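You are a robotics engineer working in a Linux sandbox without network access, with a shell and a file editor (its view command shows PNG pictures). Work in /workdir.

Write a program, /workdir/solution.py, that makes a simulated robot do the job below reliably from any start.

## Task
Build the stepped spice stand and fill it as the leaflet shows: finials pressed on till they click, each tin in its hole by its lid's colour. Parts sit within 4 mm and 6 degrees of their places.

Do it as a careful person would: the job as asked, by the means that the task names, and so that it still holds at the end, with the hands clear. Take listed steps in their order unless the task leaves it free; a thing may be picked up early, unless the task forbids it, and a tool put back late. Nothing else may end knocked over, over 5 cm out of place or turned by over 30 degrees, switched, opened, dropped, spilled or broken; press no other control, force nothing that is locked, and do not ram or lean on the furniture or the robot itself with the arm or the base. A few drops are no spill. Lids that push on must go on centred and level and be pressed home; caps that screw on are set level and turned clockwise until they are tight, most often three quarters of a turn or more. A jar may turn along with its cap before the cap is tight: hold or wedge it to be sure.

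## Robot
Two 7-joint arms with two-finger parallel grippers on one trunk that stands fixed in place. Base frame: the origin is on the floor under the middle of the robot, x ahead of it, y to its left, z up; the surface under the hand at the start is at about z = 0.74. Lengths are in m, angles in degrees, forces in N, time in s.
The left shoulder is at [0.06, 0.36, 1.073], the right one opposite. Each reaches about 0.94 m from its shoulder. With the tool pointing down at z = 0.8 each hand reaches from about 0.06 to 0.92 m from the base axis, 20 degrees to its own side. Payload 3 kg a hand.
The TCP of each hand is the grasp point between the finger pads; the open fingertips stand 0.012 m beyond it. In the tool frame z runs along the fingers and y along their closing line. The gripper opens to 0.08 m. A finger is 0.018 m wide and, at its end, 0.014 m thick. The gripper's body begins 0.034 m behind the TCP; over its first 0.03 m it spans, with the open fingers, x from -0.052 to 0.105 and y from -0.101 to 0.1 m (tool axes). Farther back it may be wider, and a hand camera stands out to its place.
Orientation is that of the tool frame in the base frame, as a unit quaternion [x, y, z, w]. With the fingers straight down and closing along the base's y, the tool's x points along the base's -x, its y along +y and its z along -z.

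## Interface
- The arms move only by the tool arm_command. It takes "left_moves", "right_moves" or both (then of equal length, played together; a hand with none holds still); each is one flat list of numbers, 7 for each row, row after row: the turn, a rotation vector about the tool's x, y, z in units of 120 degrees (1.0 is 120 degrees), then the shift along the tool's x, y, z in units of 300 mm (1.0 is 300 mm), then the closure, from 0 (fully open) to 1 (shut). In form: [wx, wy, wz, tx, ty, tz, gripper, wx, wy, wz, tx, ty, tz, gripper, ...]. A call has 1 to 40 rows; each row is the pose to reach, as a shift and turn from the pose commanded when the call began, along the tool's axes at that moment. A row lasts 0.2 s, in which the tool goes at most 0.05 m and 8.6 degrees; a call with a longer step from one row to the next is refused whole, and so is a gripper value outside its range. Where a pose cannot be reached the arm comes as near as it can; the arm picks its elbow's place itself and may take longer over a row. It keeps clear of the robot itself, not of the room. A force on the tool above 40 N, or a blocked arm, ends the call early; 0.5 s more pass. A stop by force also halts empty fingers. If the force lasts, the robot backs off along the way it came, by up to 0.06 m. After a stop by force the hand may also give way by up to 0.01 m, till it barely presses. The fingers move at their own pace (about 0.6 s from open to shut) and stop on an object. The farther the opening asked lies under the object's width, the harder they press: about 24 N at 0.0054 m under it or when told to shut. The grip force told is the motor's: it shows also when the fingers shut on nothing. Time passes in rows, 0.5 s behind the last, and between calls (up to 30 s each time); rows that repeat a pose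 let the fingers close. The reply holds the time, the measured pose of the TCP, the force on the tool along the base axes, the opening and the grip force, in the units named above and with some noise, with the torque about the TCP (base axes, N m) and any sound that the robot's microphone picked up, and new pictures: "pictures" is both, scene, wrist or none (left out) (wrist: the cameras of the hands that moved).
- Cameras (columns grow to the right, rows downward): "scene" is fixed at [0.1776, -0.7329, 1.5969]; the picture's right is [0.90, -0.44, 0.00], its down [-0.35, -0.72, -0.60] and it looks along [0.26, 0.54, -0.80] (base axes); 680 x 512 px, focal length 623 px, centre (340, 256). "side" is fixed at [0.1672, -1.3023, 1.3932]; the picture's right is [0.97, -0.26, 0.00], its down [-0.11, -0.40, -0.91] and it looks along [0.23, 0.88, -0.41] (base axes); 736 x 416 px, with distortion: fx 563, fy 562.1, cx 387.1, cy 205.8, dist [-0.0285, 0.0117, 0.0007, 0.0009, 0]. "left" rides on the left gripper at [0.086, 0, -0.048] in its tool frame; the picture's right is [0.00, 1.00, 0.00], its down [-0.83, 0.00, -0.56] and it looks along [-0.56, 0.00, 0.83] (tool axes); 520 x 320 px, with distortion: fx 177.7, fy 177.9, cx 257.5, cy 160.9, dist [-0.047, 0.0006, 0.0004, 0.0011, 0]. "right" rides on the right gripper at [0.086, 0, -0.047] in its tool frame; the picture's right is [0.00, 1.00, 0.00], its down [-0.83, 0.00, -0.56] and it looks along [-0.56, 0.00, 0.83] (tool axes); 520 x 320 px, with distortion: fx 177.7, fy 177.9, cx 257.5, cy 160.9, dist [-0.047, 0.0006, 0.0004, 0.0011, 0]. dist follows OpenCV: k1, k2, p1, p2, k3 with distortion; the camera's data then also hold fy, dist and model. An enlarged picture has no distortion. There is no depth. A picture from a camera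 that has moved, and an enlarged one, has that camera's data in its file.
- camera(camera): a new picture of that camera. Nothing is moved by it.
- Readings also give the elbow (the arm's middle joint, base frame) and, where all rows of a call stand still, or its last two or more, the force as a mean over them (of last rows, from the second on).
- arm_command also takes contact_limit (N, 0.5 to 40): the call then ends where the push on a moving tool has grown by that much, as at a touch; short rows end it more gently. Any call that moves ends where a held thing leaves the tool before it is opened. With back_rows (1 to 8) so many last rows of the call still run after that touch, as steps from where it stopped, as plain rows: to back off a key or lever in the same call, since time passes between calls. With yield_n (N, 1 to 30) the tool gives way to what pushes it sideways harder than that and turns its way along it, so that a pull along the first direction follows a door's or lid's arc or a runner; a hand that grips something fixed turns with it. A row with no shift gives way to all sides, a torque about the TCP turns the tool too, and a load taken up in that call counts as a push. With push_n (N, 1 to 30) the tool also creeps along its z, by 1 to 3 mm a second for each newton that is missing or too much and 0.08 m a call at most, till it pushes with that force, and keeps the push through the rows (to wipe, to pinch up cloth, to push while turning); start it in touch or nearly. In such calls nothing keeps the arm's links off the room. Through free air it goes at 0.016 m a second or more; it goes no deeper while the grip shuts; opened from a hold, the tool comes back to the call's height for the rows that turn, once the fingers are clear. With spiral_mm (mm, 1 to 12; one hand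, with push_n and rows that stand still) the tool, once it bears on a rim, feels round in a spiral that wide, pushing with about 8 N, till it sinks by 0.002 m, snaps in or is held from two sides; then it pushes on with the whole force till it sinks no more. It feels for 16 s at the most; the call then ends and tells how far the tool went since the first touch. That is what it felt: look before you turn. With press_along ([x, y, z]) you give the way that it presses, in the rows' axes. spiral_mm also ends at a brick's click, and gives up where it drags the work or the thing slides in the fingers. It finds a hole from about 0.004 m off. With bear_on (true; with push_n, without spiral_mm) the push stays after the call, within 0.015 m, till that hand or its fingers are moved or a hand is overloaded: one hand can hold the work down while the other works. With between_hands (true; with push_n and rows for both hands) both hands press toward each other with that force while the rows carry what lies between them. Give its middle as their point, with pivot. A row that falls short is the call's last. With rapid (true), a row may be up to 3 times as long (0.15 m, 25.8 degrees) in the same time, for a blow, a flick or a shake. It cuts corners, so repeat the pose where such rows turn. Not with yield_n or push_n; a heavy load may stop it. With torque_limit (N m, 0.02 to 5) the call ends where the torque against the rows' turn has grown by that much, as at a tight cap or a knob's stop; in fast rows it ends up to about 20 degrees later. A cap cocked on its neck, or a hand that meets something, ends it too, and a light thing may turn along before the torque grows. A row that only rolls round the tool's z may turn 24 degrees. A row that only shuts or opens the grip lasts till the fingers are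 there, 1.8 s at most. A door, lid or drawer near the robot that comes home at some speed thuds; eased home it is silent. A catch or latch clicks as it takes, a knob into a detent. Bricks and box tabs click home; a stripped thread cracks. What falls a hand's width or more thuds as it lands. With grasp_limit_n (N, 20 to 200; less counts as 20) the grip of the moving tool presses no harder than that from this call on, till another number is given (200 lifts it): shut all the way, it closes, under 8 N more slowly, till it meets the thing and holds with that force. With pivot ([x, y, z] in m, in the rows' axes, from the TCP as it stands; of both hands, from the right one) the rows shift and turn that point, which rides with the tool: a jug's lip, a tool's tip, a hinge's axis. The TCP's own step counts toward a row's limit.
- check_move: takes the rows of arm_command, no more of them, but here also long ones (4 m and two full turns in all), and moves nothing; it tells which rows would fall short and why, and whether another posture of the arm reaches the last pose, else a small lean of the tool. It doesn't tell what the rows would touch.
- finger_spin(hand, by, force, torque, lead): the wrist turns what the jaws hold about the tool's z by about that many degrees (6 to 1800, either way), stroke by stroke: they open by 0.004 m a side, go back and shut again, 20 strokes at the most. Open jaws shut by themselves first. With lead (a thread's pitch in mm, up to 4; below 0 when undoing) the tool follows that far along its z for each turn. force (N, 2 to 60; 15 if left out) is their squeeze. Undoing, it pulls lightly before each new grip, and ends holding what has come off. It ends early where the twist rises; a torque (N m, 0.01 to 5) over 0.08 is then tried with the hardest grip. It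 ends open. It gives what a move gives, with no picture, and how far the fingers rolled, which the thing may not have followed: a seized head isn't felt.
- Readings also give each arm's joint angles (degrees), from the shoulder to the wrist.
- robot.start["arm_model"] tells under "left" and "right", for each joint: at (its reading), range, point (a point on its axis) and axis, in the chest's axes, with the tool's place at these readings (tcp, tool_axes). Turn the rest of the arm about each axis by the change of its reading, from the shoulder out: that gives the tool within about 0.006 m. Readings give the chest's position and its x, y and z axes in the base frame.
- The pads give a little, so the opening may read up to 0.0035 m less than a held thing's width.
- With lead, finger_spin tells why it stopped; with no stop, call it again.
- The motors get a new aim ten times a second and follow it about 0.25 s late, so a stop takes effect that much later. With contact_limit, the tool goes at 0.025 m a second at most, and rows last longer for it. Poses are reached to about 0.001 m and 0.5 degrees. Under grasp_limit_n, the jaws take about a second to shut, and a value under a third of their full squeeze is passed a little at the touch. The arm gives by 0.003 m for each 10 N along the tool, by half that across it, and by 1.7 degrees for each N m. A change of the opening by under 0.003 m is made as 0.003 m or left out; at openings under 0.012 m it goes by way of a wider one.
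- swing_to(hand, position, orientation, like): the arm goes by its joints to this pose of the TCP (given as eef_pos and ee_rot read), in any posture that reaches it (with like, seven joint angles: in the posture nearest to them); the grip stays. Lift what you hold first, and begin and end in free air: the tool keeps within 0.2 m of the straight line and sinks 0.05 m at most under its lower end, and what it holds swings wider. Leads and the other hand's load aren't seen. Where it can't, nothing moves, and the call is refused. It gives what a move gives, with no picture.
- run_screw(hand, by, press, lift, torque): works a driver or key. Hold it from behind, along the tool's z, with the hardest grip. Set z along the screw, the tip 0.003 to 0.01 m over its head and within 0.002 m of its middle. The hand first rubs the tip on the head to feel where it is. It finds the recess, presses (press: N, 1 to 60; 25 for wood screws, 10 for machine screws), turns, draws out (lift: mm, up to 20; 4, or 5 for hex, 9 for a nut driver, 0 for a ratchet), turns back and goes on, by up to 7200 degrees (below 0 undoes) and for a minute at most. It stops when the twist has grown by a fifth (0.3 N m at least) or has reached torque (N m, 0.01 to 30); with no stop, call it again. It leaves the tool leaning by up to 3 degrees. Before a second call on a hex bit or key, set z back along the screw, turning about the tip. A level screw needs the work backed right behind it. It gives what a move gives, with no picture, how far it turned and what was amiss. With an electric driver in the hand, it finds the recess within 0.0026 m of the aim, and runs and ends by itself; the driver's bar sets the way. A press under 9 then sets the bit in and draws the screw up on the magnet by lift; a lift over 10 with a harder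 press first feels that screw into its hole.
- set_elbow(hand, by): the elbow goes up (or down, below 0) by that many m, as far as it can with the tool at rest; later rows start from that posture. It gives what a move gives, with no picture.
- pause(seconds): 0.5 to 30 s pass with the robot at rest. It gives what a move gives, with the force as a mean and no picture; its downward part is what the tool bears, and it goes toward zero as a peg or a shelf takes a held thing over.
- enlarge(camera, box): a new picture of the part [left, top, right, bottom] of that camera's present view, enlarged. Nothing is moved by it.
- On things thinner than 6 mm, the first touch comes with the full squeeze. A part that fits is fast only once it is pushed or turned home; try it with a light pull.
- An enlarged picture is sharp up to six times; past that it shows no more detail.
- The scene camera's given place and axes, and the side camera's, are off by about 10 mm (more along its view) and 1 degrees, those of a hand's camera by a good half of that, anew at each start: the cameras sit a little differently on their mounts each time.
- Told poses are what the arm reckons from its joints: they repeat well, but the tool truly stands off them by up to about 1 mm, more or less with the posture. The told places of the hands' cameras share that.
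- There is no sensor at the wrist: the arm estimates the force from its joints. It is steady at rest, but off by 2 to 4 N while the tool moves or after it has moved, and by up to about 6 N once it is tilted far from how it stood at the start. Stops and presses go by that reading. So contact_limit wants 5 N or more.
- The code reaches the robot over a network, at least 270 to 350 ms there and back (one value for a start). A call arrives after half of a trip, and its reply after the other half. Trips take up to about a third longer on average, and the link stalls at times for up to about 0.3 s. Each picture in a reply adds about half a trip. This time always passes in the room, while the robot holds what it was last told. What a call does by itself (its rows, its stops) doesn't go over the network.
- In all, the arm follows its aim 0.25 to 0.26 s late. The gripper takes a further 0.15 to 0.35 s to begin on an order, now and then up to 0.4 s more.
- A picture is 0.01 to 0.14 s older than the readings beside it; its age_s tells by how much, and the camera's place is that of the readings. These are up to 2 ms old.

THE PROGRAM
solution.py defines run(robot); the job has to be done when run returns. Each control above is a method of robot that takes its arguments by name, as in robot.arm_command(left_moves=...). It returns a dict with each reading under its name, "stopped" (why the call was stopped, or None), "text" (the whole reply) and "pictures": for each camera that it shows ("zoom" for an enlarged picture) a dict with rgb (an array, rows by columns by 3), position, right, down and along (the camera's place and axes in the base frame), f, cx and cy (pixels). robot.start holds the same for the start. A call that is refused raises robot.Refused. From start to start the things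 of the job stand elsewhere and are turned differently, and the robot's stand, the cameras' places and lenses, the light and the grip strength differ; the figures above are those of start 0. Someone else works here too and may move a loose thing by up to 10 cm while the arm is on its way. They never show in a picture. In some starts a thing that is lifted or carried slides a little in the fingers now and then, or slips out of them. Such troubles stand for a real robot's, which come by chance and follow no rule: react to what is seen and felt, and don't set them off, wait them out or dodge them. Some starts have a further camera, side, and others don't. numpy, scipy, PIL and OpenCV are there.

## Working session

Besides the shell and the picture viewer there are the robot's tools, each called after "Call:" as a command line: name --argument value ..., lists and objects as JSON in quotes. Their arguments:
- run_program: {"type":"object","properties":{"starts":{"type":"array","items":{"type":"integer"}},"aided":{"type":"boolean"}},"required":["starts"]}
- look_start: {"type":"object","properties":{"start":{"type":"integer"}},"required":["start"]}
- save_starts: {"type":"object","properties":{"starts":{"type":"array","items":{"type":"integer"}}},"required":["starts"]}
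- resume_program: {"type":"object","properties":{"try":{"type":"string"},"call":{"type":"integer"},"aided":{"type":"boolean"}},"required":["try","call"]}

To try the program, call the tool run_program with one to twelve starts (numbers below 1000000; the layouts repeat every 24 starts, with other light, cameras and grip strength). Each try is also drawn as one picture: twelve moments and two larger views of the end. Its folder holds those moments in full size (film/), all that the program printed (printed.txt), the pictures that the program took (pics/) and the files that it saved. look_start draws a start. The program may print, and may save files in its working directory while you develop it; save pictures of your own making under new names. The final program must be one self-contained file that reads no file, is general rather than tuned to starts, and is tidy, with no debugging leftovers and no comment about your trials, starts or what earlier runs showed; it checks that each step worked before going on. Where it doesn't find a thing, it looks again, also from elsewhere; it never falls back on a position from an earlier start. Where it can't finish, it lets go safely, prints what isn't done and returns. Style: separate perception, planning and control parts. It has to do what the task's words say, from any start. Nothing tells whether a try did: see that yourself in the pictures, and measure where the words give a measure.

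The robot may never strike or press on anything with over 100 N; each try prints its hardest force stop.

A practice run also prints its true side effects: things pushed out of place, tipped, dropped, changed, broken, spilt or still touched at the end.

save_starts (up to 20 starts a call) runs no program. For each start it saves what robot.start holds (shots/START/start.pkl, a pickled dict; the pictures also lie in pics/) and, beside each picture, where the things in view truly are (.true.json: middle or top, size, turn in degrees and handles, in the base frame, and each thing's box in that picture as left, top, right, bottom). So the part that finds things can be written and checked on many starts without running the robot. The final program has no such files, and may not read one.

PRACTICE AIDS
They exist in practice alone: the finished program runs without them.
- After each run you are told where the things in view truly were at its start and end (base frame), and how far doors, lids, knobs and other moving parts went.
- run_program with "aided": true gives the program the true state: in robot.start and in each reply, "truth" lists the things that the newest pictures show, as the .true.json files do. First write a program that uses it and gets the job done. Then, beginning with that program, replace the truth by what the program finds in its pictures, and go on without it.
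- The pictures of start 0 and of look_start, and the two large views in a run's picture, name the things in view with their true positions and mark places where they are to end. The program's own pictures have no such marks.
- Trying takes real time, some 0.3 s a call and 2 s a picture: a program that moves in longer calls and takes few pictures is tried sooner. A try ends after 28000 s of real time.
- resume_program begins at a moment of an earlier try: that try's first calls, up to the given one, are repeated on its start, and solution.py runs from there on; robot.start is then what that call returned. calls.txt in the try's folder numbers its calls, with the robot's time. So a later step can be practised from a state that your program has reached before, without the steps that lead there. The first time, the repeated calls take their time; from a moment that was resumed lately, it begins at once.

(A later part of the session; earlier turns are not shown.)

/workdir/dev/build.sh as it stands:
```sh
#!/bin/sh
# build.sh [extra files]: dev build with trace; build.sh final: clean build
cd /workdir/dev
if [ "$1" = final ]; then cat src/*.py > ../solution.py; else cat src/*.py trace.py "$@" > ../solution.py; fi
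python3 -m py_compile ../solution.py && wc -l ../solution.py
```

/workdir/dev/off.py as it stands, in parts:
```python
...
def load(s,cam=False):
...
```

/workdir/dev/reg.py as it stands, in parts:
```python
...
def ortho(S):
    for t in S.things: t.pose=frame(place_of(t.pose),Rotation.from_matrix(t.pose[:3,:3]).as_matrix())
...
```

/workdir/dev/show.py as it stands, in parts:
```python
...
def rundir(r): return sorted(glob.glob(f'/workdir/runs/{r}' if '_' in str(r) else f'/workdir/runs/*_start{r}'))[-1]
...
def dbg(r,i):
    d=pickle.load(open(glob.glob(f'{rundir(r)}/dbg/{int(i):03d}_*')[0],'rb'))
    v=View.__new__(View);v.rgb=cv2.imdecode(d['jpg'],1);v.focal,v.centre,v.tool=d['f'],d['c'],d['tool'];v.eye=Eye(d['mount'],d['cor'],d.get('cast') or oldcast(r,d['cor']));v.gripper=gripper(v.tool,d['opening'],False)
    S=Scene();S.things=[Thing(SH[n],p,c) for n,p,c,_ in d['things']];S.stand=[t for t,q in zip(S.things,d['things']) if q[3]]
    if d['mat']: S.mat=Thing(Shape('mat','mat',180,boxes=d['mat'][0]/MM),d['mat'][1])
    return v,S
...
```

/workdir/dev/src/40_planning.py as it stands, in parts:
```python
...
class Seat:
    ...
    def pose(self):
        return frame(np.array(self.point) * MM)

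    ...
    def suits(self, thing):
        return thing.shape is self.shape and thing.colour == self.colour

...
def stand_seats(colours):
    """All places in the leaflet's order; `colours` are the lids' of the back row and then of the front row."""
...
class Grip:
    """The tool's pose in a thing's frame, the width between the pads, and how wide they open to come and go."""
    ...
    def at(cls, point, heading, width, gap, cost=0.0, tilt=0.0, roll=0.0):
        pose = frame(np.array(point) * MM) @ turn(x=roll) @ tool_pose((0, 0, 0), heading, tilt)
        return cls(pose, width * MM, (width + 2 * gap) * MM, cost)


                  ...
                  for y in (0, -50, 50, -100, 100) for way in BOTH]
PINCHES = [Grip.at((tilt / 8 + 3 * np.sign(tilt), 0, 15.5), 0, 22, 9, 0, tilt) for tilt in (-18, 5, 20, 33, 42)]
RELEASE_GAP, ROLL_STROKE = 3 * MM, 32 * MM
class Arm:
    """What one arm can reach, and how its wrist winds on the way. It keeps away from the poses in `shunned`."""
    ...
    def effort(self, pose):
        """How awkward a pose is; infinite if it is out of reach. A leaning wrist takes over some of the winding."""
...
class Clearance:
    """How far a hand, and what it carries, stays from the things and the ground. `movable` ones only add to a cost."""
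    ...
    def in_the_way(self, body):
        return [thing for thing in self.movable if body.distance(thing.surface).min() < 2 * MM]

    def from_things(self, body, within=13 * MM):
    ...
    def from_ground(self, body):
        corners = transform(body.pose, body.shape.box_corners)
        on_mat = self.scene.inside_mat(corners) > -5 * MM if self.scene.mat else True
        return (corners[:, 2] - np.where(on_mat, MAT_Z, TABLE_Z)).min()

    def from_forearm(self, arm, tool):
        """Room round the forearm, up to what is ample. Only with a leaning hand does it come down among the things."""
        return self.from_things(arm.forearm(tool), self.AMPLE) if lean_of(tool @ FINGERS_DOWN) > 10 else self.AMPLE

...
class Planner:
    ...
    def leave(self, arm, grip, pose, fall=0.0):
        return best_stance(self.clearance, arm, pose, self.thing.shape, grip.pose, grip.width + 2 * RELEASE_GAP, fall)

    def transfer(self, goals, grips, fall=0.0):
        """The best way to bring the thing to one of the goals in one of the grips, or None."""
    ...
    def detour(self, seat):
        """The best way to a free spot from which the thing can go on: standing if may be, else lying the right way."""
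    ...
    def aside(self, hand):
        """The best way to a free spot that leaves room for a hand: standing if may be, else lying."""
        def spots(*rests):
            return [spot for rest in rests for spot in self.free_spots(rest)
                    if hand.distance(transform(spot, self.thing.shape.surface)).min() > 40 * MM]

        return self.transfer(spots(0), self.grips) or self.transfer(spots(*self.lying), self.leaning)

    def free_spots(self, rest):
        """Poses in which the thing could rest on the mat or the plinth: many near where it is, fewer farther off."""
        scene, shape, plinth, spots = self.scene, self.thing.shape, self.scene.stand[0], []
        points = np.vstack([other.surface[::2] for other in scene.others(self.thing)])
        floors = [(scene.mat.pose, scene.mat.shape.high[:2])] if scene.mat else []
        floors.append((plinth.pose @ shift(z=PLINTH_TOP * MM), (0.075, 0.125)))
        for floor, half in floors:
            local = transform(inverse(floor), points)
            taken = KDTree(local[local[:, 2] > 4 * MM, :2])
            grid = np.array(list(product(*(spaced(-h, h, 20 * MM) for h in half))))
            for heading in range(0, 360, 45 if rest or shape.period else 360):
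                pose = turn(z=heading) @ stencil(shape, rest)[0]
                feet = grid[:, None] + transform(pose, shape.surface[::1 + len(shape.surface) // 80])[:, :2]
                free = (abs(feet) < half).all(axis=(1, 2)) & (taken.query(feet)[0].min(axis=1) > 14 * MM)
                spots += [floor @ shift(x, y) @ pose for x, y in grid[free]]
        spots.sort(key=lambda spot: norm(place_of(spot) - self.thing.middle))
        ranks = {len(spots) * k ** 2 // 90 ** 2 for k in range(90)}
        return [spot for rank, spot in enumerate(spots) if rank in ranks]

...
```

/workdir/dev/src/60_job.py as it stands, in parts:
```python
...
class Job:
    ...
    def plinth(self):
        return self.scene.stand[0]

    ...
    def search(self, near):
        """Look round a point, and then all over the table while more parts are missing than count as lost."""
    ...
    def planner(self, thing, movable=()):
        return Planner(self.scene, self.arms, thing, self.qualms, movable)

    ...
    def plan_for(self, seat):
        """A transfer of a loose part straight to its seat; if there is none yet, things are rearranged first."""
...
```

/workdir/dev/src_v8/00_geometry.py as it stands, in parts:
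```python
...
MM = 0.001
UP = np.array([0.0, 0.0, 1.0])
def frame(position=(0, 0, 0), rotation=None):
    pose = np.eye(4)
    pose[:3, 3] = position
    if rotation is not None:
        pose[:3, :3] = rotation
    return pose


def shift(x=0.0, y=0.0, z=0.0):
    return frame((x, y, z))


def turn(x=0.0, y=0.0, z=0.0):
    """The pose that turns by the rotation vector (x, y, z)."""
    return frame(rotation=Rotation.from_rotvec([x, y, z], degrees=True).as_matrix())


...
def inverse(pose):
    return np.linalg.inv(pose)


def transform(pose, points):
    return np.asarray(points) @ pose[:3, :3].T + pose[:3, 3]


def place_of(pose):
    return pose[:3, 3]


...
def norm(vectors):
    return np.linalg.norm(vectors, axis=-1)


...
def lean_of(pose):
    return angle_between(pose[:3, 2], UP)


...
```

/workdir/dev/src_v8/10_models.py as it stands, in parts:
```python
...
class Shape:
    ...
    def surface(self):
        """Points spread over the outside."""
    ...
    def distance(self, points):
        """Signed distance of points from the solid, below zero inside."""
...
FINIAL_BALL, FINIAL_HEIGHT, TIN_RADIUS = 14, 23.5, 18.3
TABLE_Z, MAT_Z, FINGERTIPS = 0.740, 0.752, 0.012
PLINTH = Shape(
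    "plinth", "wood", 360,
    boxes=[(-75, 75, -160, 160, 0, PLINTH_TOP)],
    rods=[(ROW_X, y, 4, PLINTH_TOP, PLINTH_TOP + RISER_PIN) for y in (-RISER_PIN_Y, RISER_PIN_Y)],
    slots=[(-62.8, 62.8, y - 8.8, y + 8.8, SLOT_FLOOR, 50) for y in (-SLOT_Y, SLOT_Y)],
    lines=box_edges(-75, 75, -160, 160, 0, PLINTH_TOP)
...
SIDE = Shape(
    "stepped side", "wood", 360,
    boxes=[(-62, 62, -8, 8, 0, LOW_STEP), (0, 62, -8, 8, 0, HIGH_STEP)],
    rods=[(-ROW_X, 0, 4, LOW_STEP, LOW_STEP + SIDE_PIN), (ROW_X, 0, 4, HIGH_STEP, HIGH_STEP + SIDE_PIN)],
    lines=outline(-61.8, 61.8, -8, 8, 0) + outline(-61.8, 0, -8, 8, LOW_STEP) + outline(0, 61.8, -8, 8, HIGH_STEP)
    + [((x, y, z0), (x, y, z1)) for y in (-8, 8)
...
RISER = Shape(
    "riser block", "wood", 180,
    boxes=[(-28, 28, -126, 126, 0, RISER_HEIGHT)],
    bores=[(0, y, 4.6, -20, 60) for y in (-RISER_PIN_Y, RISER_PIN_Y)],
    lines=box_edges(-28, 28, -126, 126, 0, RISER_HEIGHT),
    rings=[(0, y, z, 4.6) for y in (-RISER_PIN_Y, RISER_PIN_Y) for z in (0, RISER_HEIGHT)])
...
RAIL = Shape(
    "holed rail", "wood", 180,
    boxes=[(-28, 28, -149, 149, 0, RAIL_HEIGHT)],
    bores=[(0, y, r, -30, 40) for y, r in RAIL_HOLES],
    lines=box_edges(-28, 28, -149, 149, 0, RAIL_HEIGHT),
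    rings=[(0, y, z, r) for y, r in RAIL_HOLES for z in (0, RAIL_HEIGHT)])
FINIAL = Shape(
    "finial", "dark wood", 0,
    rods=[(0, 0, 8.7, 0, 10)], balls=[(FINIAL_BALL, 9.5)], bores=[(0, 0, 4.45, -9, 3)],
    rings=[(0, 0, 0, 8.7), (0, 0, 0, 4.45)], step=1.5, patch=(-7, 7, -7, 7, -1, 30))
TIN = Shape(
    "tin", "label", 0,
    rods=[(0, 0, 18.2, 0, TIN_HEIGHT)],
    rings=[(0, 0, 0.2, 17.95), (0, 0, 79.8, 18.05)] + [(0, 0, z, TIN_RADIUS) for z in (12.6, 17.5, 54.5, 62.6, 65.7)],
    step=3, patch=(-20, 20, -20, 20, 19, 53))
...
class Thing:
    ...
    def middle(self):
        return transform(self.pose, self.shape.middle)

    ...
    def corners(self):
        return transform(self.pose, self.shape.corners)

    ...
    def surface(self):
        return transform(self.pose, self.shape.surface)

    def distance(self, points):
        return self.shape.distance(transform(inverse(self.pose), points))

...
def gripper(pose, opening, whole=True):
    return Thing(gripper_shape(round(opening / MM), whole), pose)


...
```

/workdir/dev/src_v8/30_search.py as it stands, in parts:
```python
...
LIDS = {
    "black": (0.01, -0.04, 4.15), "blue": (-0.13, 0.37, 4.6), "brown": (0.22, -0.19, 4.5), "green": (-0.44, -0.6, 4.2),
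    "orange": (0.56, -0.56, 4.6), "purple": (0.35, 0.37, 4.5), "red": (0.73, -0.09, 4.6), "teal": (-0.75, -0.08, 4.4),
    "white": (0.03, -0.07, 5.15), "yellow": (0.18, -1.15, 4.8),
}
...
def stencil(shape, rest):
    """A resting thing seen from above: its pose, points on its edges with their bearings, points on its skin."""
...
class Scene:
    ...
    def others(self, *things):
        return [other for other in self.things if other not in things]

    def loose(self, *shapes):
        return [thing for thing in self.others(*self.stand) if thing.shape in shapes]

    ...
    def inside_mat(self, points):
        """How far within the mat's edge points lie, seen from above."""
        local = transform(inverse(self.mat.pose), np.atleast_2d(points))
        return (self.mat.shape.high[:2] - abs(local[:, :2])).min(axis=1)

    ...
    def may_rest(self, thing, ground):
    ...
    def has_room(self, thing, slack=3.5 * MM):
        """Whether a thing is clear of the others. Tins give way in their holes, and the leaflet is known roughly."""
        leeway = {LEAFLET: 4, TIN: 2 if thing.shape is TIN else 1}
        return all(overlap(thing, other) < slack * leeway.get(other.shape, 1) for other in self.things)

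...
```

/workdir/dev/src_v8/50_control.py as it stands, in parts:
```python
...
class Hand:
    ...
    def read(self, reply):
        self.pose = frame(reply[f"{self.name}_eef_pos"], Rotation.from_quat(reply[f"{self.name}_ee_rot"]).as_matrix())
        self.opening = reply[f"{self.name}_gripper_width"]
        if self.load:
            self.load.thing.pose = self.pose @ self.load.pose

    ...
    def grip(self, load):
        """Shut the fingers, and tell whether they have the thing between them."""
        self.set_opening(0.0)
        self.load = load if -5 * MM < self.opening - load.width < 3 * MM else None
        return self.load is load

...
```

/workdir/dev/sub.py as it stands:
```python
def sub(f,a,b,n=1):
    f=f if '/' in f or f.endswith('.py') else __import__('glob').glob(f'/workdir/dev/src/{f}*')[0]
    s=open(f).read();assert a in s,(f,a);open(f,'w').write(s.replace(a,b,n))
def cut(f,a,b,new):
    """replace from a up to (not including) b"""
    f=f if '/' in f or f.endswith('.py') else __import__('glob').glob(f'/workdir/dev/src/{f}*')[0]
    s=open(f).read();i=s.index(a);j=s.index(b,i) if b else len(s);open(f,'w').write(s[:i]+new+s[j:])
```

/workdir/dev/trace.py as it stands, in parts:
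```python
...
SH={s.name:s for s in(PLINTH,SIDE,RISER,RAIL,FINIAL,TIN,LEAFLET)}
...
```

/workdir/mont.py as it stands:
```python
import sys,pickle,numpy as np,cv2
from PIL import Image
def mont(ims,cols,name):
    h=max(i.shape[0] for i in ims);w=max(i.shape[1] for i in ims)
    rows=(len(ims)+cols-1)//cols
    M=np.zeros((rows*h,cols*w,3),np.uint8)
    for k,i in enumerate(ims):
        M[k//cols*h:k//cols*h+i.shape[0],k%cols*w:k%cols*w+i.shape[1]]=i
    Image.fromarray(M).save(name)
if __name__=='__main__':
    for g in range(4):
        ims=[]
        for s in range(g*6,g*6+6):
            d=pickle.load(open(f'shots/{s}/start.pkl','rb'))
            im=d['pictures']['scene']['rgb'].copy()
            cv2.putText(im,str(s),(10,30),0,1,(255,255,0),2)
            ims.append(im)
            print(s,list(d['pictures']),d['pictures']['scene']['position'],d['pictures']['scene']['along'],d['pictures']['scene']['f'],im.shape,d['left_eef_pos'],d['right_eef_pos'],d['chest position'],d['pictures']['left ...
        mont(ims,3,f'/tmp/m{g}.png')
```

```bash
cd /workdir/dev; cat > mc2.py <<'EOF'
"""mc2.py shape n seed: the job's own rearranging, offline, for things lying at random among the tins"""
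from reg import *
import types
class Fake(Job):
    def __init__(s,S,seats):
        s.scene,s.seats,s.tried,s.out,s.log=S,seats,[],{'right'},[]
        s.arms=[Arm(n,(0,0,1.073)) for n in('right','left')]
    def rehearse(s,plan): return True
    def take(s,plan): s.plan=plan;return None
    def set_down(s,hand,leave):
        p=s.plan;a=p.thing.middle;p.thing.pose=leave@inverse(p.take)@p.thing.pose
        s.log.append(f'{p.thing.name}:{round(lean_of(p.thing.pose))}:{round(norm(p.thing.middle-a)*1e3)}')
    def tip_over(s,plan): s.log.append('tip');raise StopIteration
    def roll(s,p): p.thing.pose=shift(*place_of(p.leave-p.take)[:2])@p.thing.pose;s.log.append('roll')
def solve(S,seats,seat):
    j=Fake(S,seats)
    for _ in range(3):
        try: j.plan_for(seat);return j.log+['OK']
        except StopIteration: return j.log
        except Trouble as e:
            if 'take' in str(e): return j.log+['NONE']
    return j.log+['LOOP']
def seats_of(S):
    seats=stand_seats(list(LIDS))
    for seat in seats:
        for t in S.stand:
            if t.shape is seat.shape and norm(place_of(t.pose)-place_of(S.stand[0].pose@seat.pose))<.005: seat.thing=t
    return seats
if __name__=='__main__':
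    rng=np.random.default_rng(int(sys.argv[3]));kind=sys.argv[1];sh={'tin':TIN,'side':SIDE,'finial':FINIAL}[kind];out={}
    for i in range(int(sys.argv[2])):
        run=os.path.basename(rng.choice(glob.glob('/workdir/runs/056_*')))
        ids=[re.search(r'#(\d+)',l)[1] for l in open(rundir(run)+'/trace.txt') if 'SEATED' in l]
        k={'side':0,'finial':rng.integers(5,9),'tin':rng.integers(9,14)}[kind]
        v,S=dbg(run,ids[k]);ortho(S)
        t=min(S.loose(sh),key=lambda t:abs(t.middle[:2]-S.stand[0].middle[:2]).max()+t.middle[2]*-.5);S.things.remove(t)
        seats=seats_of(S);seat=next(s for s in seats if s.suits(t) and not s.thing)
        for u in S.loose(sh):
            if u.colour==t.colour: S.things.remove(u)
        for _ in range(500):
            p=place_of(S.stand[0].pose)+(rng.uniform(-.1,.1 if sh is SIDE else .25),rng.uniform(.12,.24 if sh is SIDE else .36),0);ins=S.inside_mat(p)[0]
            p[2]=MAT_Z if ins>0 else TABLE_Z;rest=rng.integers(1,3) if sh is SIDE else 1
            if sh is SIDE and S.stand[0].distance((p+(0,0,.01))[None])[0]<0: p[2]+=.0205;rest=rng.integers(1,5)
            if -.03<ins<0 or ins<-.08: continue
            t.pose=frame(p)@turn(z=rng.uniform(0,360))@stencil(sh,rest)[0]
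            if S.has_room(t,.1*MM) and S.may_rest(t,p[2]): break
        else: continue
        S.things.append(t);rel=(t.middle-place_of(S.stand[0].pose));gap=Clearance(S,t).from_things(t,.05);t0=time.time();r=solve(S,seats,seat);out[r[-1]]=out.get(r[-1],0)+1
        print(run,seat.name,(rel*1e3).round(),'gap',round(gap*1e3),r,round(time.time()-t0),flush=True)
    print(out)
EOF
cat > /tmp/x.py <<'EOF'
from mc2 import *
v,S=dbg('070_start95',26); ortho(S);seats=seats_of(S);t0=time.time()
print(solve(S,seats,seats[0]),time.time()-t0)
for t in S.things: print(t.name,(t.middle*1e3).round(),round(lean_of(t.pose)))
EOF
./build.sh; cat off.py | head -12; nproc; ./py /tmp/x.py
```

```text
2189 ../solution.py
"""offline helpers"""
import sys,glob,pickle,json,time
sys.path.insert(0,'/workdir')
from mont import mont
for _f in sorted(glob.glob('/workdir/dev/src/*.py')): exec(compile(open(_f).read(),_f,'exec'))
np.set_printoptions(precision=3,suppress=True,linewidth=170)
STARTS=[0,2,4,5,9,10,11,14,15,17,19,23]
def truth(s):
    T={}
    for c in ['scene','side','left','right']:
        for t in json.load(open(f'/workdir/shots/{s}/pics/000_{c}.true.json'))['things']: T[(t['name'],tuple(t['centre']))]=t
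    return list(T.values())
2
['black tin:0:119', 'green tin:0:83', 'orange tin:0:114', 'stepped side:90:194', 'stepped side:0:40', 'OK'] 18.404072761535645
plinth [ 376. -199.  769.] 0
leaflet [793. -90. 876.] 61
holed rail [ 509. -194.  757.] 0
holed rail [ 595. -190.  757.] 0
stepped side [ 376. -449.  800.] 0
riser block [ 464. -526.  769.] 0
orange tin [499. -86. 792.] 0
blue tin [313.  80. 792.] 0
red tin [449.  85. 792.] 1
brown tin [354. 136. 780.] 0
white tin [516.  87. 792.] 0
teal tin [606.  24. 793.] 0
black tin [ 326. -104.  811.] 0
green tin [573. -44. 792.] 0
yellow tin [606. 188. 758.] 90
finial [ 464. -396.  764.] 0
finial [ 530. -466.  764.] 0
finial [ 592. -397.  765.] 0
finial [ 629. -447.  765.] 0
stepped side [ 382. -218.  819.] 0
purple tin [356.  65. 770.] 90
```

```bash
cd /workdir/dev; cat > /tmp/x.py <<'EOF'
from mc2 import *
v,S=dbg('070_start95',26); ortho(S);seats=seats_of(S);j=Fake(S,seats)
t=[t for t in S.things if t.colour=='orange'][0]
print(S.mat.pose,S.mat.shape.high)
for r in S.loose(RAIL): print(r.pose, r.corners.min(0),r.corners.max(0))
sp=j.planner(t).free_spots(0)
print(np.array([place_of(s) for s in sp]).round(3).tolist())
EOF
./py /tmp/x.py; grep -n "def find_mat" -A28 src/30_search.py
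```

```text
[[ 0.999 -0.035  0.     0.466]
 [ 0.035  0.999  0.    -0.227]
 [ 0.     0.     1.     0.752]
 [ 0.     0.     0.     1.   ]] [0.18 0.35 0.  ]
[[ 0.999 -0.036  0.004  0.509]
 [ 0.036  0.999  0.    -0.194]
 [-0.004 -0.     1.     0.752]
 [ 0.     0.     0.     1.   ]] [ 0.476 -0.343  0.752] [ 0.542 -0.044  0.761]
[[ 0.999 -0.035  0.001  0.595]
 [ 0.035  0.999  0.001 -0.19 ]
 [-0.001 -0.001  1.     0.753]
 [ 0.     0.     0.     1.   ]] [ 0.562 -0.34   0.752] [ 0.629 -0.041  0.762]
[[0.457, 0.032, 0.752], [0.478, -0.027, 0.752], [0.497, -0.026, 0.752], [0.478, -0.047, 0.752], [0.497, -0.046, 0.752], [0.479, -0.067, 0.752], [0.516, -0.046, 0.752], [0.498, -0.066, 0.752], [0.535, -0.045, 0.752], [0.517, -0.065, 0.752], [0.48, -0.087, 0.752], [0.553, -0.024, 0.752], [0.499, -0.086, 0.752], [0.42, -0.101, 0.772], [0.554, -0.044, 0.752], [0.518, -0.085, 0.752], [0.48, -0.107, 0.752], [0.572, -0.024, 0.752], [0.555, -0.064, 0.752], [0.499, -0.106, 0.752], [0.382, -0.102, 0.772], [0.42, -0.12, 0.772], [0.568, 0.096, 0.752], [0.363, -0.103, 0.771], [0.574, -0.063, 0.752], [0.588, 0.077, 0.752], [0.383, -0.121, 0.772], [0.592, -0.043, 0.752], [0.421, -0.139, 0.772], [0.345, -0.104, 0.771], [0.556, -0.104, 0.752], [0.402, -0.14, 0.772], [0.538, -0.125, 0.752], [0.482, -0.147, 0.752], [0.611, -0.042, 0.752], [0.326, -0.104, 0.771], [0.593, -0.083, 0.752], [0.557, -0.124, 0.752], [0.612, -0.062, 0.752], [0.539, -0.145, 0.752], [0.594, -0.103, 0.752], [0.346, -0.142, 0.772], [0.501, -0.166, 0.752], [0.422, -0.178, 0.772], [0.349, -0.151, 0.752], [0.595, -0.123, 0.752], [0.577, -0.143, 0.752], [0.369, -0.171, 0.752], [0.407, -0.189, 0.752], [0.614, -0.122, 0.752], [0.595, -0.143, 0.752], [0.347, -0.18, 0.772], [0.37, -0.191, 0.752], [0.503, -0.206, 0.752], [0.596, -0.163, 0.752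], [0.389, -0.21, 0.752], [0.541, -0.205, 0.752], [0.485, -0.227, 0.752], [0.368, -0.218, 0.772], [0.425, -0.235, 0.772], [0.406, -0.236, 0.772], [0.371, -0.231, 0.752], [0.368, -0.237, 0.772], [0.523, -0.245, 0.752], [0.617, -0.202, 0.752], [0.598, -0.223, 0.752], [0.353, -0.251, 0.752], [0.617, -0.222, 0.752], [0.332, -0.258, 0.772], [0.37, -0.276, 0.772], [0.351, -0.277, 0.772], [0.544, -0.285, 0.752], [0.37, -0.295, 0.772], [0.352, -0.296, 0.772], [0.333, -0.296, 0.772], [0.619, -0.282, 0.752], [0.545, -0.324, 0.752], [0.527, -0.345, 0.752], [0.584, -0.343, 0.752], [0.565, -0.364, 0.752], [0.51, -0.406, 0.752], [0.492, -0.446, 0.752]]
205:def find_mat(views, middle, half):
206-    """The mat, as the rectangle round all that has its colour."""
207-    top = TopView(views, middle, half)
208-    green = (top.layer(MAT_Z)[1]["mat"] > 45).astype(np.uint8)
209-    count, labels, sizes, _ = cv2.connectedComponentsWithStats(cv2.morphologyEx(green, cv2.MORPH_OPEN, np.ones((2, 2))))
210-    if count < 2:
211-        return None
212-    areas = sizes[1:, cv2.CC_STAT_AREA]
213-    points = top.grid[np.isin(labels, 1 + np.flatnonzero(areas > 0.04 * areas.max()))]
214-    (x, y), (a, b), heading = cv2.minAreaRect((points / MM).astype(np.float32))
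215-    shape = Shape("mat", "mat", 180, boxes=[(-a / 2, a / 2, -b / 2, b / 2, (TABLE_Z - MAT_Z) / MM, 0)])
216-    return Thing(shape, shift(x * MM, y * MM, MAT_Z) @ turn(z=heading))
217-
218-
219-def read_leaflet(leaflet, views):
220-    """The lids' colours in the leaflet's picture, back row first, each row from the left; None if unclear."""
221-    ring = np.array([(np.cos(t), np.sin(t), 0) for t in range(8)]) * 10
222-    tints = []
223-    for x, y in product((ROW_X, -ROW_X), HOLE_YS):
224-        seen = tints_on(transform(leaflet.pose, (ring + (x, y, 0)) * DRAWN * MM), leaflet, views, [])
225-        if not len(seen):
226-            return None
227-        tints.append(np.median(seen, axis=0))
228-    colours, misses = name_colours(tints, list(LIDS))
229-    return colours if misses.max() < 0.6 else None
230-
231-
232-class Scene:
233-    """What is known of the things on the table. `stand` holds the plinth and what is seated on it."""
```

```bash
cd /workdir/dev; grep -n "\[::" src/*.py; cat > /tmp/y.py <<'EOF'
from sub import *
sub('40','other.surface[::2] for other','other.surface for other')
EOF
./py /tmp/y.py; cat > /tmp/x.py <<'EOF'
from mc2 import *
v,S=dbg('070_start95',26); ortho(S);seats=seats_of(S);t0=time.time()
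print(solve(S,seats,seats[0]),time.time()-t0)
for t in S.things: print(t.name,(t.middle*1e3).round(),round(lean_of(t.pose)))
for sh in (PLINTH,SIDE,RISER,RAIL,FINIAL,TIN):
    k=1+len(sh.surface)//80;P=sh.surface[::k]
    print(sh.name,len(sh.surface),k,KDTree(P).query(sh.surface)[0].max(),P.min(0),P.max(0))
EOF
./py /tmp/x.py
```

```text
src/10_models.py:101:        core = np.vstack([self.surface[::4] * (1, 1, 0) + self.middle * UP, self.middle])
src/40_planning.py:374:        points = np.vstack([other.surface[::2] for other in scene.others(self.thing)])
src/40_planning.py:383:                feet = grid[:, None] + transform(pose, shape.surface[::1 + len(shape.surface) // 80])[:, :2]
['black tin:0:119', 'green tin:0:105', 'orange tin:0:179', 'stepped side:90:241', 'stepped side:0:58', 'OK'] 13.7265145778656
plinth [ 376. -199.  769.] 0
leaflet [793. -90. 876.] 61
holed rail [ 509. -194.  757.] 0
holed rail [ 595. -190.  757.] 0
stepped side [ 376. -449.  800.] 0
riser block [ 464. -526.  769.] 0
orange tin [ 422. -158.  812.] 0
blue tin [313.  80. 792.] 0
red tin [449.  85. 792.] 1
brown tin [354. 136. 780.] 0
white tin [516.  87. 792.] 0
teal tin [606.  24. 793.] 0
black tin [ 326. -104.  811.] 0
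green tin [607.  78. 792.] 0
yellow tin [606. 188. 758.] 90
finial [ 464. -396.  764.] 0
finial [ 530. -466.  764.] 0
finial [ 592. -397.  765.] 0
finial [ 629. -447.  765.] 0
stepped side [ 382. -218.  819.] 0
purple tin [356.  65. 770.] 90
plinth 2118 27 0.0436520199214029 [-0.075 -0.16   0.   ] [0.075 0.16  0.031]
stepped side 1640 21 0.02019025781053907 [-0.062 -0.008  0.   ] [0.062 0.008 0.095]
riser block 1456 19 0.023999999999999994 [-0.028 -0.126  0.   ] [0.028 0.126 0.035]
holed rail 896 12 0.018668861775694833 [-0.028 -0.149  0.   ] [0.028 0.14  0.002]
finial 194 3 0.005728715546977511 [-0.009 -0.009  0.   ] [0.009 0.009 0.023]
tin 572 8 0.01392997061355655 [-0.018 -0.018  0.   ] [0.018 0.018 0.073]
```

```bash
cd /workdir/dev; cat > /tmp/y.py <<'EOF'
from sub import *
cut('40','''        """The best way to a free spot that leaves room for a hand''','''    def free_spots(self, rest):''','''        """The best way to a free spot that leaves room for a hand: if may be standing, and not on the plinth."""
        def spots(*rests):
            return [spot for rest in rests for spot in self.free_spots(rest)
                    if hand.distance(transform(spot, self.thing.shape.surface)).min() > 40 * MM]

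        standing = spots(0)
        return (self.transfer([spot for spot in standing if spot[2, 3] < MAT_Z + 5 * MM], self.grips)
                or self.transfer(standing, self.grips) or self.transfer(spots(*self.lying), self.leaning))

''')
EOF
./py /tmp/y.py; ./py /tmp/x.py | head -24; (timeout 560 python3 mc2.py side 40 1 > /tmp/m1.txt 2>&1 & timeout 560 python3 mc2.py finial 40 1 > /tmp/m2.txt 2>&1; wait); cat /tmp/m1.txt /tmp/m2.txt | cut -c1-220
```

```text
['green tin:0:105', 'black tin:0:443', 'orange tin:0:465', 'stepped side:90:150', 'stepped side:0:50', 'OK'] 13.042707443237305
plinth [ 376. -199.  769.] 0
leaflet [793. -90. 876.] 61
holed rail [ 509. -194.  757.] 0
holed rail [ 595. -190.  757.] 0
stepped side [ 376. -449.  800.] 0
riser block [ 464. -526.  769.] 0
orange tin [ 473. -447.  792.] 0
blue tin [313.  80. 792.] 0
red tin [449.  85. 792.] 1
brown tin [354. 136. 780.] 0
white tin [516.  87. 792.] 0
teal tin [606.  24. 793.] 0
black tin [ 509. -386.  792.] 0
green tin [607.  78. 792.] 0
yellow tin [606. 188. 758.] 90
finial [ 464. -396.  764.] 0
finial [ 530. -466.  764.] 0
finial [ 592. -397.  765.] 0
finial [ 629. -447.  765.] 0
stepped side [ 381. -198.  819.] 0
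purple tin [356.  65. 770.] 90
plinth 2118 27 0.0436520199214029 [-0.075 -0.16   0.   ] [0.075 0.16  0.031]
stepped side 1640 21 0.02019025781053907 [-0.062 -0.008  0.   ] [0.062 0.008 0.095]
056_start90 left side [-22. 110.  29.] gap 1 ['stepped side:0:47', 'OK'] 1
056_start87 left side [-86. 136.  29.] gap 0 ['stepped side:0:98', 'OK'] 0
056_start84 left side [  4. 168.  28.] gap 0 ['orange tin:0:155', 'black tin:0:425', 'stepped side:90:106', 'stepped side:0:43', 'OK'] 8
056_start83 left side [ 48. 113.  29.] gap 1 ['black tin:0:57', 'stepped side:0:54', 'OK'] 3
056_start83 left side [ -8. 132.  38.] gap 2 ['black tin:0:225', 'stepped side:90:104', 'stepped side:0:46', 'OK'] 7
056_start85 left side [-23. 123.  38.] gap 1 ['stepped side:90:96', 'stepped side:0:46', 'OK'] 2
056_start86 left side [ 64. 135.  29.] gap 1 ['orange tin:0:145', 'stepped side:90:117', 'stepped side:0:45', 'OK'] 5
056_start86 left side [-49. 136.  39.] gap 2 ['black tin:0:105', 'stepped side:90:385', 'stepped side:0:43', 'OK'] 7
056_start87 left side [-34. 134.  29.] gap 0 ['stepped side:0:51', 'OK'] 0
056_start94 left side [-73. 143.  29.] gap 1 ['stepped side:90:132', 'stepped side:0:42', 'OK'] 2
056_start92 left side [-29. 157.  29.] gap 1 ['black tin:0:427', 'stepped side:90:99', 'stepped side:0:43', 'OK'] 5
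056_start92 left side [ -2. 132.  39.] gap 3 ['black tin:0:52', 'stepped side:90:105', 'stepped side:0:41', 'OK'] 6
056_start85 left side [-22. 160.  38.] gap 4 ['purple tin:0:98', 'stepped side:90:127', 'stepped side:0:42', 'OK'] 6
056_start87 left side [ 63. 119.  29.] gap 0 ['stepped side:0:81', 'OK'] 1
056_start93 left side [ 70. 118.  38.] gap 4 ['stepped side:90:121', 'stepped side:0:42', 'OK'] 2
056_start88 left side [-54. 130.  38.] gap 2 ['black tin:0:109', 'stepped side:90:109', 'stepped side:0:47', 'OK'] 8
056_start88 left side [-40. 119.  29.] gap 1 ['stepped side:0:58', 'OK'] 1
056_start87 left side [ 62. 119.  29.] gap 0 ['stepped side:0:80', 'OK'] 1
056_start92 left side [-44. 116.  39.] gap 2 ['stepped side:90:105', 'stepped side:0:40', 'OK'] 2
056_start93 left side [ 19. 114.  38.] gap 1 ['stepped side:90:108', 'stepped side:0:41', 'OK'] 2
056_start93 left side [ 10. 137.  28.] gap 0 ['stepped side:0:107', 'OK'] 1
056_start83 left side [-63. 113.  29.] gap 1 ['stepped side:0:76', 'OK'] 1
056_start94 left side [-72. 157.  29.] gap 1 ['black tin:0:230', 'stepped side:0:103', 'OK'] 3
056_start84 left side [-59. 114.  38.] gap 1 ['stepped side:90:108', 'stepped side:0:41', 'OK'] 2
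056_start88 left side [ 19. 137.  29.] gap 1 ['stepped side:90:359', 'stepped side:0:42', 'OK'] 2
056_start90 left side [-53. 125.  39.] gap 2 ['stepped side:90:369', 'stepped side:0:42', 'OK'] 2
056_start91 left side [  1. 130.  30.] gap 1 ['stepped side:90:103', 'stepped side:0:41', 'OK'] 2
056_start86 left side [-39. 111.  29.] gap 1 ['stepped side:90:99', 'stepped side:0:40', 'OK'] 2
056_start83 left side [ 16. 110.  29.] gap 1 ['stepped side:0:40', 'OK'] 1
056_start92 left side [-60. 153.  39.] gap 0 ['stepped side:90:134', 'stepped side:0:41', 'OK'] 2
056_start91 left side [-57. 121.  30.] gap 1 ['stepped side:90:113', 'stepped side:0:40', 'OK'] 2
056_start87 left side [-75. 141.  39.] gap 1 ['stepped side:90:139', 'stepped side:0:40', 'OK'] 2
056_start84 left side [  4. 121.  28.] gap 0 ['stepped side:90:108', 'stepped side:0:41', 'OK'] 2
056_start85 left side [-68. 151.  38.] gap 1 ['black tin:0:123', 'stepped side:90:103', 'stepped side:0:42', 'OK'] 8
056_start94 left side [-25. 136.  29.] gap 1 ['orange tin:0:78', 'purple tin:0:185', 'stepped side:90:79', 'stepped side:0:42', 'OK'] 8
056_start87 left side [  4. 147.  39.] gap 1 ['stepped side:90:139', 'stepped side:0:41', 'OK'] 2
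056_start90 left side [ 76. 140.  29.] gap 1 ['stepped side:90:154', 'stepped side:0:41', 'OK'] 2
056_start88 left side [-73. 163.  29.] gap 1 ['blue tin:0:151', 'purple tin:0:224', 'black tin:0:429', 'stepped side:0:112', 'OK'] 9
056_start90 left side [-26. 124.  29.] gap 1 ['stepped side:90:365', 'stepped side:0:42', 'OK'] 2
056_start86 left side [ -5. 128.  39.] gap 2 ['black tin:0:98', 'stepped side:90:101', 'stepped side:0:41', 'OK'] 7
{'OK': 40}
056_start90 front right finial [-39. 352.  -3.] gap 50 ['tip'] 12
056_start83 back right finial [186. 229.   8.] gap 5 ['teal tin:0:139', 'green tin:0:139', 'tip'] 83
056_start85 front left finial [ 53. 170.   8.] gap 1 ['NONE'] 39
056_start94 front left finial [166. 257.   9.] gap 16 ['teal tin:0:107', 'green tin:0:153', 'red tin:0:316', 'roll', 'tip'] 150
056_start90 front left finial [210. 263.   9.] gap 24 ['tip'] 10
056_start91 front left finial [ 67. 242.  10.] gap 2 ['brown tin:0:180', 'red tin:0:187', 'tip'] 85
056_start93 front left finial [150. 305.   9.] gap 24 ['tip'] 12
056_start94 front right finial [ 66. 174.   9.] gap 3 ['NONE'] 40
056_start92 back left finial [204. 185.  10.] gap 6 ['roll', 'tip'] 19
```

```bash
cd /workdir/dev; python3 - <<'EOF'
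s=open('mc2.py').read()
s=s.replace("t0=time.time();r=solve","t0=time.time();pickle.dump((run,ids[k],[(u.shape.name,u.pose,u.colour,u in S.stand) for u in S.things],seat.name),open(f'/tmp/mc_{kind}_{sys.argv[3]}_{i}.pkl','wb'));r=solve")
s=s.replace("print(run,seat.name,","print(i,run,seat.name,")
s=s.replace("if __name__","""def load(name):
    run,i,T,sn=pickle.load(open(f'/tmp/mc_{name}.pkl','rb'));v,S=dbg(run,i)
    S.things=[Thing(SH[n],p,c) for n,p,c,_ in T];S.stand=[t for t,q in zip(S.things,T) if q[3]];seats=seats_of(S)
    return S,seats,next(s for s in seats if s.name==sn),S.things[-1]
if __name__""")
s=s.replace("r=solve(S,seats,seat);out","r=['-'] if len(sys.argv)>4 else solve(S,seats,seat);out")
open('mc2.py','w').write(s)
EOF
python3 mc2.py finial 12 1 dry | cut -c1-100; cat > /tmp/x.py <<'EOF'
from mc2 import *
for name in ('finial_1_2','finial_1_7'):
    S,seats,seat,t=load(name);j=Fake(S,seats);print(t.pose,place_of(S.stand[0].pose))
    mov=[u for u in S.things if u.shape is TIN];P=j.planner(t,mov)
    for f,n in ((lambda:P.detour(seat),'detour'),(P.pinch,'pinch'),(P.roll,'roll')):
        t0=time.time();w=f();print(n,w and (w.cost,w.arm.name,[u.name for u in P.clearance.in_the_way(gripper(w.take,w.grip.wide if w.grip else 0))]),time.time()-t0)
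EOF
./py /tmp/x.py
```

```text
0 056_start90 front right finial [-39. 352.  -3.] gap 50 ['-'] 0
1 056_start83 back right finial [186. 229.   8.] gap 5 ['-'] 0
2 056_start85 front left finial [ 53. 170.   8.] gap 1 ['-'] 0
3 056_start94 front left finial [166. 257.   9.] gap 16 ['-'] 0
4 056_start90 front left finial [210. 263.   9.] gap 24 ['-'] 0
5 056_start91 front left finial [ 67. 242.  10.] gap 2 ['-'] 0
6 056_start93 front left finial [150. 305.   9.] gap 24 ['-'] 0
7 056_start94 front right finial [ 66. 174.   9.] gap 3 ['-'] 0
8 056_start92 back left finial [204. 185.  10.] gap 6 ['-'] 0
9 056_start89 back left finial [ 50. 250.   9.] gap 20 ['-'] 0
10 056_start90 front right finial [119. 178.   9.] gap 13 ['-'] 0
11 056_start83 back right finial [180. 130.   8.] gap 50 ['-'] 0
{'-': 12}
[[-0.077 -0.035  0.996  0.459]
 [ 0.997 -0.003  0.077  0.05 ]
 [ 0.     0.999  0.035  0.761]
 [ 0.     0.     0.     1.   ]] [ 0.418 -0.119  0.753]
detour None 15.389646530151367
pinch None 1.4479756355285645
roll None 3.398188591003418
[[ 0.999 -0.002  0.045  0.429]
 [ 0.045  0.035 -0.998  0.09 ]
 [ 0.     0.999  0.035  0.761]
 [ 0.     0.     0.     1.   ]] [ 0.364 -0.095  0.752]
detour None 15.379661083221436
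pinch None 1.2972664833068848
roll (np.float64(58.91111767597536), 'left', ['orange tin', 'brown tin', 'purple tin', 'green tin']) 3.3545897006988525
```

```bash
cd /workdir/dev; cat > /tmp/x.py <<'EOF'
from mc2 import *
for name in ('finial_1_2','finial_1_7'):
    S,seats,seat,t=load(name);j=Fake(S,seats)
    mov=[u for u in S.things if u.shape is TIN];P=j.planner(t,mov);C=P.clearance
    ub=shift(*transform(t.pose, FINIAL_BALL * MM * UP)[:2], t.surface[:, 2].min())
    print(name,transform(inverse(S.stand[0].pose),place_of(ub)))
    R=[]
    for arm in j.arms:
        for k,g in enumerate(PINCHES):
            for a in range(0,360,15):
                take=ub@turn(z=a)@g.pose;h=gripper(take,g.wide)
                gaps=sorted((round(h.distance(u.surface).min()*1e3,1),u.name) for u in S.others(t,*mov))[:2]
                R.append((gaps[0][0],arm.name,k,a,round(arm.effort(take),1),round(C.from_ground(h)*1e3,1),round(C.from_forearm(arm,take)*1e3),gaps))
    for r in sorted(R,key=lambda r:-r[0])[:10]: print(r)
EOF
./py /tmp/x.py
```

```text
finial_1_2 [ 0.054  0.17  -0.001]
(np.float64(-1.3), 'right', 4, 90, np.float64(0.0), np.float64(0.6), 80, [(np.float64(-1.3), 'holed rail'), (np.float64(3.9), 'plinth')])
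(np.float64(-1.3), 'left', 4, 90, inf, np.float64(0.6), 80, [(np.float64(-1.3), 'holed rail'), (np.float64(3.9), 'plinth')])
(np.float64(-2.0), 'right', 4, 75, np.float64(0.0), np.float64(0.6), 80, [(np.float64(-2.0), 'holed rail'), (np.float64(-0.2), 'stepped side')])
(np.float64(-2.0), 'left', 4, 75, np.float64(1.4), np.float64(0.6), 80, [(np.float64(-2.0), 'holed rail'), (np.float64(-0.2), 'stepped side')])
(np.float64(-2.5), 'right', 4, 105, np.float64(0.0), np.float64(0.6), 80, [(np.float64(-2.5), 'holed rail'), (np.float64(-1.5), 'plinth')])
(np.float64(-2.5), 'left', 4, 105, inf, np.float64(0.6), 80, [(np.float64(-2.5), 'holed rail'), (np.float64(-1.5), 'plinth')])
(np.float64(-2.7), 'right', 4, 60, np.float64(0.4), np.float64(0.6), 80, [(np.float64(-2.7), 'holed rail'), (np.float64(-2.0), 'plinth')])
(np.float64(-2.7), 'left', 4, 60, np.float64(1.2), np.float64(0.6), 80, [(np.float64(-2.7), 'holed rail'), (np.float64(-2.0), 'plinth')])
(np.float64(-3.5), 'right', 4, 15, np.float64(0.3), np.float64(0.6), 80, [(np.float64(-3.5), 'stepped side'), (np.float64(-2.0), 'plinth')])
(np.float64(-3.5), 'left', 4, 15, np.float64(0.5), np.float64(0.6), 80, [(np.float64(-3.5), 'stepped side'), (np.float64(-2.0), 'plinth')])
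finial_1_7 [ 0.066  0.172 -0.   ]
(np.float64(1.2), 'right', 4, 60, np.float64(0.1), np.float64(0.6), 80, [(np.float64(1.2), 'holed rail'), (np.float64(5.4), 'plinth')])
(np.float64(1.2), 'right', 4, 75, np.float64(0.0), np.float64(0.6), 80, [(np.float64(1.2), 'holed rail'), (np.float64(6.7), 'stepped side')])
(np.float64(1.2), 'left', 4, 60, np.float64(1.2), np.float64(0.6), 80, [(np.float64(1.2), 'holed rail'), (np.float64(5.4), 'plinth')])
(np.float64(1.2), 'left', 4, 75, np.float64(1.4), np.float64(0.6), 80, [(np.float64(1.2), 'holed rail'), (np.float64(6.7), 'stepped side')])
(np.float64(0.1), 'right', 4, 90, np.float64(0.0), np.float64(0.6), 80, [(np.float64(0.1), 'holed rail'), (np.float64(5.8), 'plinth')])
(np.float64(0.1), 'left', 4, 90, inf, np.float64(0.6), 80, [(np.float64(0.1), 'holed rail'), (np.float64(5.8), 'plinth')])
(np.float64(-0.2), 'right', 4, 45, np.float64(0.1), np.float64(0.6), 80, [(np.float64(-0.2), 'holed rail'), (np.float64(2.5), 'plinth')])
(np.float64(-0.2), 'left', 4, 45, np.float64(0.9), np.float64(0.6), 80, [(np.float64(-0.2), 'holed rail'), (np.float64(2.5), 'plinth')])
(np.float64(-0.7), 'right', 4, 30, np.float64(0.2), np.float64(0.6), 80, [(np.float64(-0.7), 'holed rail'), (np.float64(-0.2), 'plinth')])
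(np.float64(-0.7), 'left', 4, 30, np.float64(0.7), np.float64(0.6), 80, [(np.float64(-0.7), 'holed rail'), (np.float64(-0.2), 'plinth')])
```

```bash
cd /workdir/dev; cat > /tmp/y.py <<'EOF'
from sub import *
sub('40','''PINCHES = [Grip.at((tilt / 8 + 3 * np.sign(tilt), 0, 15.5), 0, 22, 9, 0, tilt) for tilt in (-18, 5, 20, 33, 42)]''','''PINCHES = [Grip.at((tilt / 8 + 3 * np.sign(tilt), 0, 15.5), 0, 22, 9, 0, tilt) for tilt in (-18, 5, 20, 33, 42, 47)]''')
EOF
./py /tmp/y.py; ./py /tmp/x.py | cut -c1-200 | awk 'NR%11<4'; ./build.sh; sed -n 40,50p ../runs/070_start95/calls.txt | cut -c1-150; timeout 500 python3 mc2.py tin 40 1 | cut -c1-200
```

```text
finial_1_2 [ 0.054  0.17  -0.001]
(np.float64(4.9), 'right', 5, 90, np.float64(0.0), np.float64(0.7), 80, [(np.float64(4.9), 'plinth'), (np.float64(5.6), 'holed rail')])
(np.float64(4.9), 'left', 5, 90, inf, np.float64(0.7), 80, [(np.float64(4.9), 'plinth'), (np.float64(5.6), 'holed rail')])
(np.float64(-1.3), 'left', 4, 90, inf, np.float64(0.6), 80, [(np.float64(-1.3), 'holed rail'), (np.float64(3.9), 'plinth')])
finial_1_7 [ 0.066  0.172 -0.   ]
(np.float64(8.4), 'right', 5, 75, np.float64(0.3), np.float64(0.7), 80, [(np.float64(8.4), 'holed rail'), (np.float64(10.0), 'plinth')])
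(np.float64(8.4), 'left', 5, 75, np.float64(1.4), np.float64(0.7), 80, [(np.float64(8.4), 'holed rail'), (np.float64(10.0), 'plinth')])
(np.float64(1.2), 'right', 4, 75, np.float64(0.0), np.float64(0.6), 80, [(np.float64(1.2), 'holed rail'), (np.float64(6.7), 'stepped side')])
2191 ../solution.py
40 94.2 s check_move
41 94.5 s check_move
42 96.8 s arm_command
43 97.1 s enlarge
44 100.7 s arm_command
45 102.4 s arm_command
46 106.1 s arm_command
47 108.2 s arm_command
48 108.5 s enlarge
49 110.6 s arm_command
50 110.9 s enlarge
0 056_start90 green tin [-51. 347.   7.] gap 31 ['roll', 'green tin:0:308', 'OK'] 6
1 056_start83 red tin [162. 185.  17.] gap 27 ['roll', 'orange tin:0:57', 'roll', 'roll', 'teal tin:0:83', 'red tin:90:353', 'red tin:0:57', 'OK'] 27
2 056_start85 brown tin [-44. 351.   6.] gap 10 ['brown tin:90:391', 'brown tin:0:35', 'OK'] 3
3 056_start83 green tin [119. 305.  18.] gap 1 ['roll', 'white tin:0:249', 'green tin:0:87', 'OK'] 10
4 056_start94 green tin [109. 183.  18.] gap 3 ['roll', 'green tin:90:130', 'green tin:0:44', 'OK'] 8
5 056_start93 green tin [ 77. 302.  18.] gap 11 ['roll', 'red tin:0:309', 'green tin:90:360', 'green tin:0:28', 'OK'] 11
6 056_start91 black tin [177. 167.  19.] gap 6 ['roll', 'roll', 'black tin:90:42', 'black tin:0:44', 'OK'] 11
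7 056_start89 green tin [133. 179.  19.] gap 4 ['green tin:90:137', 'green tin:0:28', 'OK'] 3
8 056_start92 teal tin [141. 161.  20.] gap 29 ['roll', 'teal tin:90:121', 'teal tin:0:48', 'OK'] 13
9 056_start94 black tin [-56. 209.  18.] gap 5 ['black tin:90:302', 'black tin:0:44', 'OK'] 3
10 056_start90 black tin [104. 353.   7.] gap 34 ['roll', 'black tin:0:172', 'OK'] 4
11 056_start90 green tin [198. 150.  19.] gap 27 ['green tin:90:222', 'green tin:0:34', 'OK'] 3Traceback (most recent call last):
  File "/workdir/dev/mc2.py", line 41, in <module>
    seats=seats_of(S);seat=next(s for s in seats if s.suits(t) and not s.thing)
                           ~~~~^^^^^^^^^^^^^^^^^^^^^^^^^^^^^^^^^^^^^^^^^^^^^^^^
StopIteration
```

Call:
run_program --starts '[95]'

```text
start 95: the program ran to its end; ended at 1049 s after 500 calls; force stops 0; side effects: none; picture: runs/071_start95/film.png
truly, at the start (base frame, m): rack plinth middle [0.375, -0.198, 0.769], turned -88.0 degrees; stepped side middle [0.373, -0.398, 0.799], turned -88.0 degrees; stepped side middle [0.375, -0.448, 0.799], turned -88.0 degrees; riser block middle [0.463, -0.525, 0.769], turned 2.0 degrees; holed rail middle [0.508, -0.193, 0.756], turned -88.0 degrees; holed rail middle [0.594, -0.189, 0.756], turned -88.0 degrees; basil tin middle [0.518, 0.021, 0.792], turned -103.0 degrees; caraway tin middle [0.353, 0.137, 0.78], turned 113.0 degrees; chilli tin middle [0.448, 0.085, 0.792], turned -69.0 degrees; fennel tin middle [0.604, 0.025, 0.792], turned 64.0 degrees; juniper tin middle [0.312, 0.08, 0.792], turned -86.0 degrees; mace tin middle [0.45, 0.018, 0.792], turned -69.0 degrees; mustard tin middle [0.604, 0.189, 0.758], turned -178.0 degrees; nigella tin middle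 [0.314, 0.013, 0.792], turned -86.0 degrees; sesame tin middle [0.516, 0.088, 0.792], turned -69.0 degrees; sumac tin middle [0.382, 0.016, 0.792], turned -103.0 degrees
truly, at the end (base frame, m): rack plinth middle [0.375, -0.199, 0.769], turned -88.0 degrees; stepped side middle [0.37, -0.062, 0.807], turned -88.0 degrees; stepped side middle [0.381, -0.336, 0.807], turned -88.0 degrees; riser block middle [0.407, -0.198, 0.789], turned 92.0 degrees; holed rail middle [0.407, -0.199, 0.841], turned 92.0 degrees; holed rail middle [0.346, -0.2, 0.806], turned -88.0 degrees; basil tin middle [0.404, -0.097, 0.847], turned -71.0 degrees; caraway tin middle [0.405, -0.149, 0.847], turned 85.0 degrees; chilli tin middle [0.406, -0.2, 0.847], turned -143.0 degrees; fennel tin middle [0.408, -0.251, 0.847], turned 51.0 degrees; juniper tin middle [0.41, -0.301, 0.847], turned -128.0 degrees; mace tin middle [0.34, -0.098, 0.812], turned 173.0 degrees; mustard tin middle [0.345, -0.15, 0.812], turned -13.0 degrees; nigella tin middle [0.346, -0.2, 0.812], turned -113.0 degrees; sesame tin middle [0.348, -0.251, 0.812], turned -127.0 degrees; sumac tin middle [0.351, -0.302, 0.812], turned -146.0 degrees
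front left finial: the finial slipped out of the fingers
front left finial: the finial slipped out of the fingers
back left finial: the finial isn't where it was
back right finial: the finial isn't where it was
the stand is built and filled
seated 19 t 1049.0 cpu 218
```

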